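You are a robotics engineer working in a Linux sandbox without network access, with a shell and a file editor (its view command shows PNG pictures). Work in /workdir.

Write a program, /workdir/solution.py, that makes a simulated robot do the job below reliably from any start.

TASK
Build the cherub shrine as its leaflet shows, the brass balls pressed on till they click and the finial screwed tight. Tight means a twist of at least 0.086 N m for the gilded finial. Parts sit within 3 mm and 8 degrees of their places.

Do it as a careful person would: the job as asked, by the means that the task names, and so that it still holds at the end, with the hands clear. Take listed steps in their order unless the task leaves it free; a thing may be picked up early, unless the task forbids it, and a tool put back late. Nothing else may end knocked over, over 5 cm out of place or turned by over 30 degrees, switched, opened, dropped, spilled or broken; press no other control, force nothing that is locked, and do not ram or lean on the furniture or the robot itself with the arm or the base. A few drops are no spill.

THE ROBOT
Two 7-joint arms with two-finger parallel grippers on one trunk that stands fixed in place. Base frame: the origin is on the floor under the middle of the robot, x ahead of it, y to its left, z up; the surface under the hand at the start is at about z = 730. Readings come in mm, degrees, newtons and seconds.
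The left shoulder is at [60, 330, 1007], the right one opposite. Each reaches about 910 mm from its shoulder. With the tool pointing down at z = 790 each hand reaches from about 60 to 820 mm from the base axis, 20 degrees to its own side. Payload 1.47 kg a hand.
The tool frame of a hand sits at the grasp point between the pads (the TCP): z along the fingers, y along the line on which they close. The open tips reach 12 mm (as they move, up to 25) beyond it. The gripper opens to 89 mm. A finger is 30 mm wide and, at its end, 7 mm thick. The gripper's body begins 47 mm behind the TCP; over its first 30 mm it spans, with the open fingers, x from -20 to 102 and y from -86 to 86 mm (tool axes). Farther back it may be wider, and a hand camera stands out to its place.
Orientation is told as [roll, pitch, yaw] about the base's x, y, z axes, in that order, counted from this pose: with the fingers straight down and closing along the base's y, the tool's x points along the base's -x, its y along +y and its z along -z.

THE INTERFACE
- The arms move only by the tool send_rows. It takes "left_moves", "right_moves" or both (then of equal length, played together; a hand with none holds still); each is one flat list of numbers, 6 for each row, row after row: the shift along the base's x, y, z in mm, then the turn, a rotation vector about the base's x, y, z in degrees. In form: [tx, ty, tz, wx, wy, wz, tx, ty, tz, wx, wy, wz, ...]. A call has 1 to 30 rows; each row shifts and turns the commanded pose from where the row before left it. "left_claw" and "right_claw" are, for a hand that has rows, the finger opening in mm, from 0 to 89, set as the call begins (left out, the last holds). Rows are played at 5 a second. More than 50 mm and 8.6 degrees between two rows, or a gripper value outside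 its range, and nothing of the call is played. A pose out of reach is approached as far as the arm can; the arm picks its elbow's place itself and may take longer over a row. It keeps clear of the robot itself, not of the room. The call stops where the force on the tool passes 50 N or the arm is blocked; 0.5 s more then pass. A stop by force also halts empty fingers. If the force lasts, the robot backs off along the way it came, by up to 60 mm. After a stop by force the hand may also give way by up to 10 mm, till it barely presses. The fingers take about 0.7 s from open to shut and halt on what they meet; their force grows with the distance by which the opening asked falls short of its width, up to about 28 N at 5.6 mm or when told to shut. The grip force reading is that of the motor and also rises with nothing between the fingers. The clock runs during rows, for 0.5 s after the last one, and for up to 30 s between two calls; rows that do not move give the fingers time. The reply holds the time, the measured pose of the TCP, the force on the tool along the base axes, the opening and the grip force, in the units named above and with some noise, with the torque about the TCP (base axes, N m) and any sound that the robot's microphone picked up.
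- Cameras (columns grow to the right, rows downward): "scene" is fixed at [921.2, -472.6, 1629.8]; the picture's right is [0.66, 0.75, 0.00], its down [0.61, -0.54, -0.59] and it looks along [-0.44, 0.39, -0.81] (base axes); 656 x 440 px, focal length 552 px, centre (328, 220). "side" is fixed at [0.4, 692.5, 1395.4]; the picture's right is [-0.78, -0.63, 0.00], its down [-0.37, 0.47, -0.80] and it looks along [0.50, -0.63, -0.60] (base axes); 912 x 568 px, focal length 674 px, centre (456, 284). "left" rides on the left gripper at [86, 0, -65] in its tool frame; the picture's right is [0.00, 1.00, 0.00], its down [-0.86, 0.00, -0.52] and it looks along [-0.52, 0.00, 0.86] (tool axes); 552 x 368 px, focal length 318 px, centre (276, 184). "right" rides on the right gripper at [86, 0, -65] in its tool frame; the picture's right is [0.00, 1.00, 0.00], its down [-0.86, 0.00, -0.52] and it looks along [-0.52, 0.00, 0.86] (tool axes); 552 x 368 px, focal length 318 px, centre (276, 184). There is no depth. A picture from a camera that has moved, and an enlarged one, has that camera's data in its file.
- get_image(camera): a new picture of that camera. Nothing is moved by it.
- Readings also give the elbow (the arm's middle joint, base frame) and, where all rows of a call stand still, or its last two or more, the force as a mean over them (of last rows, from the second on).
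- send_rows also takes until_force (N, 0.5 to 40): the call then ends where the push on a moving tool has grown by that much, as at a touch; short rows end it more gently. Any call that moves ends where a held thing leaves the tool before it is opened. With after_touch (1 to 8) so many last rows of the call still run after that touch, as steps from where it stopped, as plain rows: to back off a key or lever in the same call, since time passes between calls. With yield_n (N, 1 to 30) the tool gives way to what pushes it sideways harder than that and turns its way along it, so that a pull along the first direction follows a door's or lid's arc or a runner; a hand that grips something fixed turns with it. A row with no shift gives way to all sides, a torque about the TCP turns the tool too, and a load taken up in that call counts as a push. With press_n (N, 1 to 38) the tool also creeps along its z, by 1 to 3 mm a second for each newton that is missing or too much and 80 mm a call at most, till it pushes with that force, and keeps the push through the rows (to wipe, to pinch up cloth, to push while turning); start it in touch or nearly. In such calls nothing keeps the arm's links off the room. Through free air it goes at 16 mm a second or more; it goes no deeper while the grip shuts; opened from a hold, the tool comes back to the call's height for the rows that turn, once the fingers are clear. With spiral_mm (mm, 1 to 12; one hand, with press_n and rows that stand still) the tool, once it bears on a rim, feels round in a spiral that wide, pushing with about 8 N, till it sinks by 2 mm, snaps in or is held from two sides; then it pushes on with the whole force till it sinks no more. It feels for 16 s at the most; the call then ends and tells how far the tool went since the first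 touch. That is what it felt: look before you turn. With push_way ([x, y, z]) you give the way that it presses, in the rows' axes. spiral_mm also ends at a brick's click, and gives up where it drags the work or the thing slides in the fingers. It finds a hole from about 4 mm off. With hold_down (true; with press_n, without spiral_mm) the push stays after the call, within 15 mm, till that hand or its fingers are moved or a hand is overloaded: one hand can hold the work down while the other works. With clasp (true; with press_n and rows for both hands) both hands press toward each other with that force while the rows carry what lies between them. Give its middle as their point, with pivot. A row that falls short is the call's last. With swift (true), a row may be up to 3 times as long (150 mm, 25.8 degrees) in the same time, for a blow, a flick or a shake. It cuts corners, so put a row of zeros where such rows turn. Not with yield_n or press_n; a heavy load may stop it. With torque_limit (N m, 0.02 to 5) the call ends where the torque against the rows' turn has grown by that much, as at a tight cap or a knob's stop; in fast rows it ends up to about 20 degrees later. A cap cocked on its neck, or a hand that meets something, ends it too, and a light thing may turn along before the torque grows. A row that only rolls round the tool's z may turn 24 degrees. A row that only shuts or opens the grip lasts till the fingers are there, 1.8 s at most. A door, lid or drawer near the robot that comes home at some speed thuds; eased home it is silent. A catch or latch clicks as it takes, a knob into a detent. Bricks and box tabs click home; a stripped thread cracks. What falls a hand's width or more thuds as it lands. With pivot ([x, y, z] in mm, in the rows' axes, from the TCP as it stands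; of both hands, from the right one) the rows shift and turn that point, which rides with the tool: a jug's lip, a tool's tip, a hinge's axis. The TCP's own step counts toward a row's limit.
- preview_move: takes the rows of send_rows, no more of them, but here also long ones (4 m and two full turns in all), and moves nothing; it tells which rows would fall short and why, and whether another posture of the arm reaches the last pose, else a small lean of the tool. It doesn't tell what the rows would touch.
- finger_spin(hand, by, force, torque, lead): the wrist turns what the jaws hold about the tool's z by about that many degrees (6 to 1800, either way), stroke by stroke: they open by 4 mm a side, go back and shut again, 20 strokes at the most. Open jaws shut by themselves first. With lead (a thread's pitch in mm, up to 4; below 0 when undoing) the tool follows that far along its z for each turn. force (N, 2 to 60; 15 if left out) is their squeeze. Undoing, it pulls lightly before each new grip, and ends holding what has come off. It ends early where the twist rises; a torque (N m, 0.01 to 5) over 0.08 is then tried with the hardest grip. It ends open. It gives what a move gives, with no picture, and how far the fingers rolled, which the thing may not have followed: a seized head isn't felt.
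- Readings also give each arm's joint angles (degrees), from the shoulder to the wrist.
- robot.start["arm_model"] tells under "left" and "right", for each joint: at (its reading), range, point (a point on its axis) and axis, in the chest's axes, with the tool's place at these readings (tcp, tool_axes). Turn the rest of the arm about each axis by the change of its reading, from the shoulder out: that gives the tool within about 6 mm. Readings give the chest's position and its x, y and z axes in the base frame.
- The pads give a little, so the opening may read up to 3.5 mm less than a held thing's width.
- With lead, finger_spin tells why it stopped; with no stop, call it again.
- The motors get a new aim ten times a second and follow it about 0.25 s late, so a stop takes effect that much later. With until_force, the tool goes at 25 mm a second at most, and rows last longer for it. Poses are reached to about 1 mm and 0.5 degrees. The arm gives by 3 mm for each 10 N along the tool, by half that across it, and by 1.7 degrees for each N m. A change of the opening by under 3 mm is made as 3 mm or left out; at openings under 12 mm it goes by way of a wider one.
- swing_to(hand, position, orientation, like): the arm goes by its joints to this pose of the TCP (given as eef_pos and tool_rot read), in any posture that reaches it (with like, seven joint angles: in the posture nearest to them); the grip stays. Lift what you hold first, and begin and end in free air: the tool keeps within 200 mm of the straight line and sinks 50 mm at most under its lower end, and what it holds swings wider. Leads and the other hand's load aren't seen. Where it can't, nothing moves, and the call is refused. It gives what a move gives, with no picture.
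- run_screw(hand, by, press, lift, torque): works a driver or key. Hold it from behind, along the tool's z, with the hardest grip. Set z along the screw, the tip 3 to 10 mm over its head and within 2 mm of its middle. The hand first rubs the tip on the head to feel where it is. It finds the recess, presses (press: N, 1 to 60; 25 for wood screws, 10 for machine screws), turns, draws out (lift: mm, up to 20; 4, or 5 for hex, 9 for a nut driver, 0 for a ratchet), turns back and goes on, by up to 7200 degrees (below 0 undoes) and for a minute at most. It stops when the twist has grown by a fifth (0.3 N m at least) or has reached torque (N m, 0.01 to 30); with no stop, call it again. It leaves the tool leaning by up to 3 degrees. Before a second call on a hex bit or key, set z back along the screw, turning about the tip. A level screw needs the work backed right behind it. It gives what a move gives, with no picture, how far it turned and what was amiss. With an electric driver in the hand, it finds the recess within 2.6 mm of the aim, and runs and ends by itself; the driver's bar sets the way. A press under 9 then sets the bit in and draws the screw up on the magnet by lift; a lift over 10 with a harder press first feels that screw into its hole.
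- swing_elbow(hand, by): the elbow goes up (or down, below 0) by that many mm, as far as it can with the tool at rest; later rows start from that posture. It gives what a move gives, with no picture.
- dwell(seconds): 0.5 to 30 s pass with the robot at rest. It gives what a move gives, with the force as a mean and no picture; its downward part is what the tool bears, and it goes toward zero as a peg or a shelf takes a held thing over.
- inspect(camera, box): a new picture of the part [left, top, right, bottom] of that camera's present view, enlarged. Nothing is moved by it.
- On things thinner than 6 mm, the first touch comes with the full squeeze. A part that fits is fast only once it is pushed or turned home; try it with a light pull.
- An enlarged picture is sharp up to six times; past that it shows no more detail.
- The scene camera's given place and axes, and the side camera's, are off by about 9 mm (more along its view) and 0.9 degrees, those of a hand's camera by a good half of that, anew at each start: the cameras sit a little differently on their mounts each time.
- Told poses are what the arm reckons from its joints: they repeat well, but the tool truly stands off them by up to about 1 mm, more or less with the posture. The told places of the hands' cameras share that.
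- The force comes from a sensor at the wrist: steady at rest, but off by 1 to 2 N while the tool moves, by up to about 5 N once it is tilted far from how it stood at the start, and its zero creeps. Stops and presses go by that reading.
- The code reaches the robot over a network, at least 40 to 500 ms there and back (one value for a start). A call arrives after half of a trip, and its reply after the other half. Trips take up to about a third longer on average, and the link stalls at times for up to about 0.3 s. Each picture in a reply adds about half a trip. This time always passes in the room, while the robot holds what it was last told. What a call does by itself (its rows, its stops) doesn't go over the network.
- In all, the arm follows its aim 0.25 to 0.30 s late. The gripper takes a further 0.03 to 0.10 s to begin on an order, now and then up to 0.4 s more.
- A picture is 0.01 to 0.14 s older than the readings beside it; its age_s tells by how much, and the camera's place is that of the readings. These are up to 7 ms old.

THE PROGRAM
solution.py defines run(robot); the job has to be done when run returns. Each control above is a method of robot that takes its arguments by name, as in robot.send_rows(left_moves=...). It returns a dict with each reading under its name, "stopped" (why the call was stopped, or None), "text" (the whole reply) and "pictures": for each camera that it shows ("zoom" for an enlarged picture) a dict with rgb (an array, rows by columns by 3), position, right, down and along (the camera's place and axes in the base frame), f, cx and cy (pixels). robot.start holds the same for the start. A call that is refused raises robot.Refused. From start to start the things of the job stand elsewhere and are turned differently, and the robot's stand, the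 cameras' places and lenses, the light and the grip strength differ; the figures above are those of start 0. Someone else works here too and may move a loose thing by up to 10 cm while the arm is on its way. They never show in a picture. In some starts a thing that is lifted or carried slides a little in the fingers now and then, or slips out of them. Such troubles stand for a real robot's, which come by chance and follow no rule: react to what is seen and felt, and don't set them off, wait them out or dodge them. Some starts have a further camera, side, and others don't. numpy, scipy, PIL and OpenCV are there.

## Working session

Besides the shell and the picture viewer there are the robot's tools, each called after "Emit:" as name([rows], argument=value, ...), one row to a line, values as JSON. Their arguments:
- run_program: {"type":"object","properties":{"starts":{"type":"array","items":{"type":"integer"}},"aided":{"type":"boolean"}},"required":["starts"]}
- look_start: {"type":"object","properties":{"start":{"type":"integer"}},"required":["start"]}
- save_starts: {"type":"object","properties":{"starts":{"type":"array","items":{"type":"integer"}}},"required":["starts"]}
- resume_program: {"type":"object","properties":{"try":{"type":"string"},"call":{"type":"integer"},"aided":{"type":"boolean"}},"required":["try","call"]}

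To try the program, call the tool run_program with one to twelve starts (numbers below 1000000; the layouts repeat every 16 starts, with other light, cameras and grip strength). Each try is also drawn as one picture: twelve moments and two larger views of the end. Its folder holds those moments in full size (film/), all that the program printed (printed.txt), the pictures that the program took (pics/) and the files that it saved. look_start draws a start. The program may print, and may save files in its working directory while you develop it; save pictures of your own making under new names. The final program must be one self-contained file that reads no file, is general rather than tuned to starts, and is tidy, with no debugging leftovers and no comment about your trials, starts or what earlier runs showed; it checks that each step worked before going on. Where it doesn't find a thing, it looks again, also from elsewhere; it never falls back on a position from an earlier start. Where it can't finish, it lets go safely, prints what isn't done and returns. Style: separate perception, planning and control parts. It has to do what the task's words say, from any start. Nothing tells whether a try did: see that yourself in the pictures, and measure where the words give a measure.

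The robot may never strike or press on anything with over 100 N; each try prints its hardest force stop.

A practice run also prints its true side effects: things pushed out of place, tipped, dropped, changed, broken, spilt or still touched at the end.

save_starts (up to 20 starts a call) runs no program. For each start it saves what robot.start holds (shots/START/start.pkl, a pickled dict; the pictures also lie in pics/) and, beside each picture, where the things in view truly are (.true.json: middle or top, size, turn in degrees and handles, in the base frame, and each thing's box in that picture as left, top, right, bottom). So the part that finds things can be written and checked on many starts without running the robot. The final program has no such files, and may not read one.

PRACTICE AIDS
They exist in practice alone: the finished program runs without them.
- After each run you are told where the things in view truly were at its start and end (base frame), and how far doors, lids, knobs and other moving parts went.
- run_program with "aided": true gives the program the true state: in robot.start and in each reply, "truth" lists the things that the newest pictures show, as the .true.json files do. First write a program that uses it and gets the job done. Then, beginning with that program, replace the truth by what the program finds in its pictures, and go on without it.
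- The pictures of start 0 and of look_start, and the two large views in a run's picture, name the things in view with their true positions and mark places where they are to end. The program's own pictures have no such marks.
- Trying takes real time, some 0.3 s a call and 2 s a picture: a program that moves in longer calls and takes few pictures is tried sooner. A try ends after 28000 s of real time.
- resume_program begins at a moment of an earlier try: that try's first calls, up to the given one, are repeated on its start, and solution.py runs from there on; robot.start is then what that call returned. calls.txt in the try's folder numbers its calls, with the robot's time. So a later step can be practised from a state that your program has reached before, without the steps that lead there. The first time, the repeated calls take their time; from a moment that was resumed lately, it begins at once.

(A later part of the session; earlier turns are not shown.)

View /tmp/s.png

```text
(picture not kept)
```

```bash
cd /workdir; ls; wc -l src/*.py; ls tries 2>/dev/null | tail -20
```

```text
dev
pics
runs
shots
solution.py
src
start0
    14 src/00_head.py
   284 src/10_geometry.py
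   215 src/20_kit.py
   172 src/30_fit.py
   224 src/35_find.py
   167 src/40_scene.py
   145 src/50_arm.py
   228 src/55_grasp.py
    90 src/58_route.py
   177 src/70_hand.py
   135 src/75_look.py
   310 src/80_job.py
  2161 total
```

```bash
cd /workdir; cat src/80_job.py
```

```text
# ---------------------------------------------------------------------------
# Control: taking and seating the parts, and the job as a whole
# ---------------------------------------------------------------------------

HOVER = 3.0
ENTERED = {step.kind: 0.35 * step.kind.engagement for step in STEPS} | {BALL: 4.5, FINIAL: 8.5}
PRESSES = (27, 38, 38, 38)
TIGHTENING = 0.11
LEAST_SCREWING = 1000
MOST_SETBACKS = 10


class Builder(Workplace):
    """Carries out the leaflet's steps.

    `setbacks` counts those of the present step, and `unchecked` is its part while that has been
    let go in its seat but hasn't been seen to sit there.
    """

    def __init__(self, robot):
        super().__init__(robot)
        self.setbacks, self.unchecked, self.faults = 0, None, []

    def pick(self, hand, move):
        thing, scene, name = move.thing, self.scene, move.thing.kind.name
        self.go(hand, hand.beside(move.pick, back=STANDOFF))
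        hand.set_gap(move.grasp.opening)
        view, hiders = hand.close_up(thing.corners), scene.hiders([thing])
        seen, result = recognise([thing], [view], hiders, 2)
        if seen.support < 0.3:
            raise Setback(f"the {name} isn't where it was", thing)
        other, rival = recognise([seen.reversed()], [view], hiders, 2)
        if rival.support > result.support + 0.08 and thing.kind in (BALL, CUP, CANDLE, DECK):
            scene.loose[scene.loose.index(thing)] = other
            raise Setback(f"the {name} lies the other way round")
        tool = min(equivalents(seen) @ move.grasp.tool, key=lambda tool: length(turn_between(tool, move.pick)))
        hand.slide(hand.beside(tool, back=50))
        hand.slide(hand.beside(tool, back=30), tool @ shift(z=-10), tool, pace=4, until_force=6)
        hand.must_be_at(tool, thing)
        hand.set_gap(0)
        if not max(move.grasp.width - 4, 1) < hand.gap < move.grasp.width + 2.5:
            raise Setback(f"the fingers missed the {name}", thing)
        pose = shift(*(inverse(hand.tool) @ tool)[:3, 3] * (1, 0, 1)) @ inverse(move.grasp.tool)
        if thing.kind is COG:
            pose = pose @ turn(z=yaw_of(inverse(tool @ pose) @ seen.pose))
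        hand.held, hand.grasp = seen.at(pose), move.grasp
        scene.loose.remove(thing)
        self.lift(hand, scene.sunk(seen))

    def lift(self, hand, sunk):
        tool = hand.tool
        hand.slide(shift(z=sunk + 3) @ tool, hand.beside(tool, up=sunk + LIFT), pace=7)

    def check_hold(self, hand):
        """Measures how the part sits between the fingers. A slide along them is hard to see and needs more proof."""
        held, gap = hand.held, hand.gap
        view = hand.close_up(hand.part.corners).from_tool(hand.mount, fingers(gap))
        steady, across = (fit_held(held, view, gap, reach) for reach in (1, 5))
        along = fit_held(held.at(fit_held(held, view, gap, 4, 4).pose), view, gap, 1.5, 4)
        proofs = (0, 0.02, 0.04 if self.setbacks % 2 else 0.25)
        best, _ = max(zip((steady, across, along), proofs), key=lambda pair: pair[0].support - pair[1])
        if best.support > 0.25:
            hand.held = held.at(best.pose)

    def set_down(self, hand, move):
        self.go(hand, hand.beside(move.place, up=STAND_DEPTH + LIFT))
        self.check_hold(hand)
        above = shift(z=6) @ tool_for(hand.held, move.goal.at(move.place @ inverse(move.grasp.tool)), move.place)
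        hand.slide(above)
        hand.must_be_at(above)
        hand.lower(9, 2.5)
        self.scene.loose.append(move.goal)
        hand.let_go()
        hand.back_off()

    def vantage(self, hand, above, step):
        """A pose that shows the shrine well, and the foot of a dark part against the bright board."""
        scene, rated = self.scene, []
        hosts = [scene.shrine[number] for number in {0, step.host} if not STEPS[number].kind.round]
        for tool in vantages(hand.arm, above, load_balls(hand.gap, hand.held), self.obstacles(hand)):
            view = hand.view_at(tool, hand.lens)
            merit = 1
            if step.kind in (CASE, PANEL, MEDALLION):
                foot = np.unique(transform(tool, hand.held.foot), axis=0)
                foot = foot[length(foot - view.eye).argsort()[:2]]
                foot = np.linspace(*foot, 5)
                backdrop = np.linspace(foot, view.on_level(view.project(foot), LEVELS[1]), 15).reshape(-1, 3)
                merit = 0.5 + distance_to([scene.leaflet, *scene.shrine], backdrop).min() / 20
            merit = min(merit, *[firmness(host, view, scene.hiders([host]), above[:3, 3]) / 15 for host in hosts])
            if merit >= 1:
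                return tool
            rated.append((merit, tool))
        return max(rated, key=lambda pair: pair[0])[1]

    def aim(self, hand, step, near):
        """Measures the part and its seat, and brings the one close above the other."""
        scene, kind = self.scene, step.kind
        self.go(hand, self.vantage(hand, hand.beside(near, up=kind.engagement + LIFT), step))
        views = [hand.view()]
        if not scene.follow_host(0, views, (1, 4)):
            raise Setback("the shrine isn't where it was", scene.shrine[0])
        self.check_hold(hand)
        if step.host:
            views.append(hand.close_up(scene.seat(step).foot + kind.engagement * UP, 40))
            scene.follow_host(step.host, views, (1, 3))
        home = tool_for(hand.held, scene.target(step), near)
        if length(hand.way_to(hand.beside(home, up=kind.engagement + LIFT))[:3]) > 20:
            self.travel(hand, hand.beside(home, up=kind.engagement + LIFT))
        hand.slide(shift(z=kind.engagement + 9) @ home, pace=8)
        hand.settle()
        close = hand.close_up(np.r_[hand.part.foot, scene.seat(step).foot + kind.engagement * UP], 30)
        close.doubt = 0
        hand.held = hand.held.at(fit_held(hand.held, close.from_tool(hand.mount, fingers(hand.gap)), hand.gap, 0.3).pose)
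        scene.follow_host(step.host, [*views, close], (0.6,))

    def peck(self, hand, home):
        """Lowers the part till it touches, lets a chamfer guide it, and gives its height over its seat."""
        kind = hand.held.kind

        def height():
            return -hand.way_to(home)[2]

        hand.lower(height() + 1.5, 7 if kind.round else 3)
        if kind.round and (landing := height()) > ENTERED[kind]:
            hand.push_down(5, rows=5, give=1)
            if ENTERED[kind] < height() < landing - 1.5:
                hand.lower(height() + 1.5, 7)
        return height()

    def insert(self, hand, step, near):
        """Lowers the part into its seat, trying further and further aside whenever it lands on the rim."""
        kind = step.kind
        home = tool_for(hand.held, self.scene.target(step), near)
        eye, foot = (hand.tool @ hand.mount)[:3, 3], hand.part.foot
        sight = foot[length(foot - eye).argmin()] - eye
        # A foot far below the grip swings widely if the part has turned between the fingers.
        spread = np.cross(home[:3, 1], UP)[:2] * (1 + length(foot.mean(0) - hand.tool[:3, 3]) / 90), home[:2, 1]
        correction, asides = np.zeros(2), 3 if kind in LARGE else 7
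        for number in (0, 0, *(np.arange(asides) + asides * self.setbacks) % 21 + 1):
            aside = 0.45 * np.sqrt(number) * np.exp(2.4j * number)
            offset = correction + np.dot((aside.real, aside.imag), spread)
            hand.align(shift(*offset, kind.engagement + HOVER) @ home)
            height = self.peck(hand, home)
            if height < ENTERED[kind]:
                return
            # The camera can't tell distances well, so a miss in height is a miss along its line of sight.
            correction = np.clip(height - kind.engagement, -4 if kind.round else -1, 4) * sight[:2] / sight[2]
            hand.slide(shift(z=max(kind.engagement - height, 0) + HOVER + 1) @ hand.tool, pace=3)
        raise Setback(f"the {kind.name} doesn't go into its seat")

    def press_on(self, hand, ball):
        """Presses a ball down with the shut fingertips, harder each time, and tells whether it has clicked."""
        tool = hand.tool
        touching = shift(*ball.middle - transform(tool, (tip_reach(0) + 10) * UP)) @ tool
        hand.slide(tool @ shift(z=-20), shift(z=3) @ touching, pace=8)
        hand.set_gap(0)
        for force in PRESSES:
            hand.push_down(force)
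            hand.push_down(1)
            sounds = " ".join(hand.link.heard)
            if sounds.rfind("snap") > sounds.rfind("pop"):
                return True
        return False

    def screw_on(self, hand):
        """Spins the finial down and tells whether it has come tight. If it binds early, it is started anew."""
        rolled = 0
        for _ in range(7):
            reply = hand.link.call("finger_spin", hand=hand.side, by=1440, torque=TIGHTENING, lead=1)
            rolled += reply["fingers rolled"]
            if "torque asked for" not in (reply["stopped"] or ""):
                continue
            if rolled > LEAST_SCREWING:
                return True
            hand.link.call("finger_spin", hand=hand.side, by=-rolled - 90, lead=-1)
            rolled = 0
        return False

    def seat(self, hand, step, near):
        """Puts the part in the hand into its seat and makes it fast if it is meant to be."""
        scene, kind = self.scene, step.kind
        self.aim(hand, step, near)
        free_force = hand.reading("force")
        hand.link.heard.clear()
        self.insert(hand, step, near)
        hand.ease(free_force)
        part = hand.part
        tight = kind is FINIAL and self.screw_on(hand)
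        self.unchecked = part
        hand.let_go()
        clicked = kind is BALL and self.press_on(hand, part)
        hand.back_off()
        seat = scene.seat(step, part)
        if tight or clicked:
            self.accept(seat)
        elif kind not in (BALL, FINIAL) and (seen := scene.glance_at(seat, hand.close_up(seat.corners))):
            self.accept(seen)

    def check_seat(self, step):
        """Looks from all round at the part that has been let go in its seat."""
        scene, kind, seat = self.scene, step.kind, self.scene.seat(step)
        views = self.look_round(seat.middle, 190 + 1.5 * seat.shape.radius)
        for host in sorted({0, step.host}):
            scene.follow_host(host, views, (1, 4))
        seat, self.unchecked = scene.seat(step, self.unchecked), None
        part = scene.examine(seat, views)
        if part.support < 0.3:
            raise Setback(f"the {kind.name} isn't in its seat", seat)
        if length(part.middle - seat.middle) > (1.8 if kind is BALL else 3.5) or part.angle_to(seat.pose) > 7:
            scene.loose.append(part)
            raise Setback(f"the {kind.name} hasn't gone home")
        if kind is FINIAL:
            self.faults.append("tightening the finial")
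        self.accept(part)

    def accept(self, part):
        self.scene.shrine.append(part)
        self.setbacks, self.unchecked = 0, None

    def put_aside(self, hand):
        """Sets the part in the hand down on a free place and gives it."""
        planner, part = Planner(self.scene, list(self.hands)), hand.part
        planner.holding(hand.arm, part, hand.grasp)
        move = planner.move_aside(part)
        if np.isinf(move.cost):
            raise Setback(f"there is no room to put the {part.kind.name} down")
        self.set_down(hand, move)
        return move.goal

    def do(self, step):
        """Brings a step's part into its seat, or one move nearer to it."""
        scene = self.scene
        holders = [hand for hand in self.hands.values() if hand.held]
        parts = [hand.part for hand in holders] or [thing for thing in scene.loose if thing.kind is step.kind]
        if self.unchecked:
            return self.check_seat(step)
        if not parts:
            return self.hunt(step.kind)
        if step.kind is WING and len(parts) == 2 and not self.surplus()[WING]:
            parts = [one_of_pair(scene, list(self.hands), parts)]
        planner = Planner(scene, list(self.hands), scene.target(step))
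        for hand in holders:
            planner.holding(hand.arm, parts[0], hand.grasp)
        move = planner.first_move(parts)
        if np.isinf(move.cost):
            for arm in self.hands:
                arm.shunned.clear()
            raise Setback(f"there is no way to bring the {step.kind.name} to its seat", None if holders else parts[0])
        hand = self.hands[move.arm]
        if not holders:
            self.pick(hand, move)
        if move.goal is planner.seat:
            return self.seat(hand, step, move.place)
        return self.set_down(hand, move)

    def get_clear(self):
        """Takes a hand that is in among the things back into free air."""
        for hand in self.hands.values():
            balls = carried_balls(hand.tool[None], load_balls(hand.gap, hand.held))
            if clearance(balls, self.scene.bodies(), MARGIN)[0] < 12:
                if hand.held:
                    self.lift(hand, 0)
                else:
                    hand.set_gap(min(hand.gap + 8, WIDEST))
                    hand.back_off()

    def recover(self, setback):
        """Gets ready to go on after a setback. A part that keeps giving trouble is put down and looked at anew."""
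        self.get_clear()
        if setback.lost:
            self.find_again(setback.lost)
        for hand in self.hands.values():
            if hand.held and STANDING in hand.held.kind.rests and self.setbacks % 3 == 0:
                self.find_again(self.put_aside(hand))

    def build(self):
        setback = None
        while (done := len(self.scene.shrine)) < len(STEPS):
            try:
                if setback:
                    self.recover(setback)
                setback = None
                self.do(STEPS[done])
            except Setback as trouble:
                print(f"Step {done}: {trouble}.")
                setback, self.setbacks = trouble, self.setbacks + 1
                if self.setbacks > MOST_SETBACKS:
                    return

    def finish(self):
        """Empties the hands and takes them away."""
        self.get_clear()
        for hand in self.hands.values():
            if hand.held:
                self.put_aside(hand)
        for hand in self.hands.values():
            self.park(hand)


def run(robot):
    builder = Builder(robot)
    try:
        builder.get_ready()
        builder.build()
        builder.finish()
    except Setback as trouble:
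        print(f"Stopped: {trouble}.")
    done = len(builder.scene.shrine) if builder.scene else 0
    undone = builder.faults + [f"seating the {step.kind.name}" for step in STEPS[max(done, 1):]]
    print(f"Not done: {', '.join(undone)}." if undone else "The shrine is built.")
```

```bash
cd /workdir; cat src/00_head.py src/20_kit.py
```

```text
"""Builds the cherub shrine in the order of its leaflet."""

import copy
import itertools
from collections import Counter
from dataclasses import dataclass, replace
from functools import cached_property, lru_cache

import cv2
import numpy as np
from scipy import ndimage
from scipy.sparse import csgraph
from scipy.spatial.transform import Rotation

# ---------------------------------------------------------------------------
# What is known beforehand: the robot, the bench, the kit and its leaflet
# ---------------------------------------------------------------------------

DOWN = np.diag([-1.0, 1.0, -1.0, 1.0])
CAMERA = shift(86, 0, -65) @ turn(y=-31.1) @ turn(z=90)
WIDEST = 89.0
SIDES = (-1, 1)


def box(width, depth, bottom, top, x=0.0, y=0.0, **options):
    return Prism(rectangle(width, depth, x, y), bottom, top, **options)


def rod(radius, bottom, top, x=0.0, y=0.0):
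    profile = [(0, bottom), (radius, bottom), (radius, top - 1.2), (radius - 1, top), (0, top)]
    return Lathe(profile, shift(x, y), sides=24)


def tip_reach(gap):
    """How far the fingertips reach beyond the TCP."""
    return np.sqrt(55 ** 2 - ((gap - 18) / 2) ** 2) - 30


def _finger():
    def layer(half_width, root, tip, corner, inner, outer):
        angles = np.linspace(0, np.pi / 2, 4)
        bend = corner * np.c_[np.cos(angles) - 1, np.sin(angles) - 1] + (half_width, tip)
        return plate(np.r_[[(-half_width, root), (half_width, root)], bend, bend[::-1] * (-1, 1)], inner, outer)

    exact = Shape(layer(14.7, -38.7, -1.33, 2.7, 0.2, 2), layer(16.05, -40.1, 0, 4, 2, 7.15),
                  layer(7.7, -48, -7.6, 6, 7.15, 14.27), box(24, 14, -60, -40.5, y=10, drawn=False))
    return exact, Shape(box(33, 8, -41, 0.3, y=3.4), box(17, 8, -41, -7, y=10.5), box(32, 18, -60, -38, y=9))


FINGER, FINGER_HULL = _finger()


def fingers(gap, tool=np.eye(4), shape=FINGER_HULL):
    return [Body(shape, tool @ turn(z=angle) @ shift(0, gap / 2, tip_reach(gap))) for angle in (0, 180)]


@lru_cache
def hand_balls(gap):
    """Balls (x, y, z, radius) that cover the hand, the bulky ones with room to spare."""
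    finger = [(x, 3.4, z, 3.6) for x in (-12.4, -6.2, 0, 6.2, 12.4) for z in (-3.6, -10)]
    finger += [(x, 3.4, z, 3.8) for x in (-12.4, 12.4) for z in (-17, -24, -31)]
    finger += [(0, 7.4, z, 7.4) for z in (-14, -23, -32)]
    finger += [(-8, 10, -44, 10), (8, 10, -44, 10), (0, 23, -57, 11), (0, 37, -68, 12), (0, 29, -84, 13)]
    finger = np.array(finger) + (0, gap / 2, tip_reach(max(gap - 10, 18)), 0)
    body = [(x, y, -62, 18) for x in (-11, 11) for y in (-36, -18, 0, 18, 36)]
    body += [(0, y, z, radius) for y in (-22, 22) for z, radius in ((-88, 36), (-116, 39), (-146, 42))]
    body += [(0, 0, -178, 56), (-43, 0, -92, 22), (-43, 0, -112, 22),
             (95, 0, -82, 24), (72, 0, -98, 13), (54, 0, -110, 13)]
    return np.r_[finger, finger * (1, -1, 1, 1), body]


TRUNK = Body(Shape(rod(85, 700, 1600, -30), box(290, 900, 600, 745, 10)), np.eye(4))


@dataclass
class Grip:
    """A place to hold a part. Unturned, the fingers point down and close along the part's y.

    `depths` are how far the fingertips may go past the centre, the best first.
    """

    centre: tuple
    width: float
    depths: tuple
    asides: tuple = ()
    turned: tuple = (0, 0, 0)
    cost: float = 0.0


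@dataclass(eq=False)
class Kind:
    """A kind of part. Its origin is the middle of its underside and its front faces -y.

    `rests` are the turns in which it can lie still, `engagement` is how far it slides
    onto or into its seat, and `play` is how closely it has to be brought over that.
    """

    name: str
    colour: str
    shape: Shape
    grips: tuple = ()
    engagement: float = 0.0
    rests: tuple = ((0, 0, 0),)
    round: bool = False
    reversible: bool = False
    play: float = 0.5


STANDING, LYING, ON_ITS_BACK, UPENDED = (0, 0, 0), (90, 0, 0), (-90, 0, 0), (180, 0, 0)

# The bench is told from the middle of its board's top, with x away from the robot.
TABLE_HEIGHT, BOARD_THICKNESS, STAND_DEPTH = 730.0, 12.0, 14.0
BOARD = Kind("board", "board", Shape(box(330, 740, -BOARD_THICKNESS, 0)))
STANDS = Shape(box(24, 110, 0, 8, 130, -300), box(21.6, 49.6, 0, 9, 50, -290),
               *[box(19.6, 31.4, 0, STAND_DEPTH, x, -145) for x in (50, 120)],
               *[box(28, 28, 0, 12.5, -30, y) for y in (-262, -318)])
TABLE = Shape(box(820, 1190, -300, -BOARD_THICKNESS, 197, -100))
WALL = Shape(box(2400, 600, -300, 1200, 200, -995))
LEAFLET = Kind("leaflet", "print", Shape(
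    Prism(rectangle(424, 3, 0, 1.5), 1.7, 304, pose=turn(x=-30)),
    Prism([(3, 0), (152, 0), (152, 258)], -210, 210, pose=turn(z=90) @ turn(x=90), drawn=False)))

RODS = [(70 * side, y) for y in (50, -10) for side in SIDES]
PINS = [(66 * side, -48) for side in SIDES]

PLINTH = Kind("plinth", "dark", Shape(
    box(190, 140, 0, 0.01), box(190, 140, 0, 10.6, drawn=False),
    box(188.1, 138.1, 11.6, 11.7, holes=[rectangle(184.25, 134.25)]),
    box(181.5, 131.5, 10, 19.6, drawn=False), box(181.5, 131.5, 19.6, 19.7, holes=[rectangle(37.8, 9.5, 0, -51.7)]),
    *[rod(2.3, 20, 70, *place) for place in RODS], *[rod(2.3, 20, 26.8, *place) for place in PINS]))

_HALF_LEG = [(2.8, 0), (10.05, 0), (10.45, 1), (10.45, 4), (8.45, 6), (9.85, 10.5)]
LEG = Kind("leg", "brass", Shape(Lathe(_HALF_LEG + [(10.45, 15)] + [(r, 30 - z) for r, z in _HALF_LEG[::-1]])),
           [Grip((0, 0, 18), 21, (13, 6), (6, 10.5))], 50, (STANDING, LYING), round=True, reversible=True, play=0.7)

_LUG = [(-14, 12), (14, 12), (14, 22), (7, 27.5), (0, 29.5), (-7, 27.5), (-14, 22)]
DECK = Kind("deck", "dark", Shape(
    box(164, 84, 0, 12, holes=[rectangle(98.5, 52, 0, 8), rectangle(95.4, 11.5, 0, -26)]
        + [oval(6.15, 6.15, x, y - 20) for x, y in RODS]),
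    box(110, 76, 0, 4, drawn=False),
    *[Prism(_LUG, 72, 80, pose=turn(z=90 * side) @ turn(x=90)) for side in SIDES]),
    [Grip((0, 0, 7), 84, (5.5,), (20, 40))]
    + [Grip((76 * side, 0, 21), 8, (7,), turned=(0, 0, 90), cost=12) for side in SIDES], 20, play=0.9)

CASE = Kind("timer case", "gilded", Shape(
    Taper(arch(93.8, 0, 123.7), arch(81.3, 0, 117.7), -25, 25),
    *[box(28, 14, 82, 98, 56 * side, 4, holes=[rectangle(14.7, 6.7, 59.1 * side, 4)]) for side in SIDES],
    Lathe([(0, 119), (9.8, 119), (9.8, 125), (0, 125)]), rod(2.8, 125, 148)),
    [Grip((0, 0, 108), 50, (14,)), Grip((0, 0, 138), 6, (10, 5), turned=(0, 0, 90), cost=6)]
    + [Grip((66 * side, 4, 90), 16, (7,), turned=(90 * face, 0, 0), cost=10) for side in SIDES for face in SIDES],
    8, (STANDING, LYING, ON_ITS_BACK), play=0.6)

BALL = Kind("ball", "brass", Shape(Lathe(
    [(0, 10), (2.5, 10), (2.5, 1.2), (3.5, 0), (8, 0), (8, 0.8), (9.1, 5), (9.55, 8.7), (9.3, 12.8),
     (7.1, 16.8), (3.7, 18.8), (0, 19.8)])),
    [Grip((0, 0, 9), 19, (7.5, 5.5), (6, 10.5))], 8, (STANDING, LYING, UPENDED), round=True, play=0.7)

PANEL = Kind("cherub panel", "dark", Shape(
    plate(arch(93.4, 8, 131.5), 0.2, 3.2), box(94, 10, 0, 8), plate(oval(84, 72, 0, 48), -11, 0.2, drawn=False)),
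    [Grip((0, 1.7, 127), 3, (4,), (5,))], 8, (ON_ITS_BACK, LYING))

_WING = [(-6.7, 14), (6.5, 14), (16.3, 17.2), (21.6, 15.9), (24.6, 21.5), (32.1, 21.8), (33.1, 29.3),
         (42.5, 32.5), (42.5, 39.4), (51.6, 46.9), (48.2, 52.1), (57.6, 66.3), (38, 64.3), (18.5, 58.7),
         (4.2, 48.4), (-4.7, 31.5)]
WING = Kind("wing", "white", Shape(plate(np.add(_WING, (0, 0.8)), -2.8, 2.8), box(13.8, 6, 0, 14.8)),
            [Grip((12, 0, 37), 5.6, (12, 6))], 14, (LYING, ON_ITS_BACK), play=0.35)

TOOTH = 22.5
_TEETH = [transform(turn(z=TOOTH * tooth), (*corner, 0))[:2]
          for tooth in range(16) for corner in ((16.1, -2.1), (19, -1), (19, 1), (16.1, 2.1))]
COG = Kind("cog", "red", Shape(
    Prism(_TEETH, 0, 2.9, [oval(22, 22)]), Lathe([(3.27, 0), (8, 0), (8, 11), (7, 12), (3.27, 12)])),
    [Grip((0, 0, 9), 16, (5, 3.5), (6, 10.5)), Grip((0, 0, 2), 37, (1.5,), cost=8)], 23, round=True)

FINIAL = Kind("finial", "brass", Shape(Lathe(
    [(0, 12), (3.2, 12), (3.2, 0), (12.2, 0), (12.8, 1.5), (12.8, 12.7), (4, 19.7), (5.5, 24), (1, 33.7), (0, 33.7)])),
    [Grip((0, 0, 8.5), 25.6, (7, 5), (6, 10.5))], 11, (STANDING, LYING), round=True)

CUP = Kind("cup", "brass", Shape(Lathe(
    [(0, 8), (2.7, 8), (2.7, 0), (11, 0), (11, 2), (7.5, 4), (7.5, 9), (11, 11), (11, 23), (8.3, 23), (7.4, 22),
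     (7.4, 11.2), (0, 11.2)])),
    [Grip((0, 0, 17), 22, (9, 5), (6, 10.5)), Grip((0, 0, 11), 22, (6,), (10.5,), cost=6)],
    7, (STANDING, LYING, UPENDED), round=True)

CANDLE = Kind("candle", "white", Shape(Lathe(
    [(0, 0), (7, 0), (7, 44.6), (4.7, 47.5), (0.5, 49.5), (0.5, 53.4), (0, 53.4)])),
    [Grip((0, 0, 32), 14, (13, 4), (6, 10.5))], 12, (STANDING, LYING), round=True)

MEDALLION = Kind("medallion", "dark", Shape(
    plate(oval(55.7, 31.2, 0, 27.7, 40), -2.5, 2.5), box(35.8, 7.8, 0, 13.7),
    plate(oval(53, 29.6, 0, 27.7, 40), -2.6, -2.5, holes=[oval(49.3, 26.6, 0, 27.7, 40)])),
    [Grip((0, 0, 31), 5, (12, 6)), Grip((0, 0, 27.7), 56, (10, 5), (8,), turned=(0, 0, 90), cost=3)],
    9, (LYING, ON_ITS_BACK))

LARGE = (PLINTH, DECK, CASE, PANEL)
SMALL = (LEG, BALL, CUP, FINIAL, CANDLE, COG, WING, MEDALLION)
FLOORS = {PLINTH: (20,), DECK: (4, 12)}
IN_STANDS = [(PANEL, shift(130, -300) @ turn(z=-90)), (MEDALLION, shift(50, -290) @ turn(z=-90)),
             *[(WING, shift(x, -145, 0.4) @ turn(z=-90) @ turn(y=3)) for x in (50, 120)]]


@dataclass(eq=False)
class Step:
    """A part, its seat as told from the plinth, and the number of the step whose part guides it.

    Where the fingers can't follow it all the way, it is left to sink the last `drop` by itself.
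    """

    kind: Kind
    seat: np.ndarray
    host: int = 0
    drop: float = 0.0


STEPS = [
    Step(PLINTH, np.eye(4)),
    *[Step(LEG, shift(*place, 20)) for place in RODS],
    Step(DECK, shift(0, 20, 50)),
    *[Step(BALL, shift(*place, 62)) for place in RODS],
    Step(CASE, shift(0, 28, 54), 5),
    Step(PANEL, shift(0, -6, 54), 5, drop=3),
    Step(WING, shift(59.1, 32, 138), 10),
    Step(WING, shift(-59.1, 32, 138) @ turn(z=180), 10),
    Step(COG, shift(0, 28, 179), 10),
    Step(FINIAL, shift(0, 28, 191), 10),
    *[Step(CUP, shift(*place, 20)) for place in PINS],
    *[Step(CANDLE, shift(*place, 31.2), host) for place, host in zip(PINS, (16, 17))],
    Step(MEDALLION, shift(0, -51.7, 11)),
]
```

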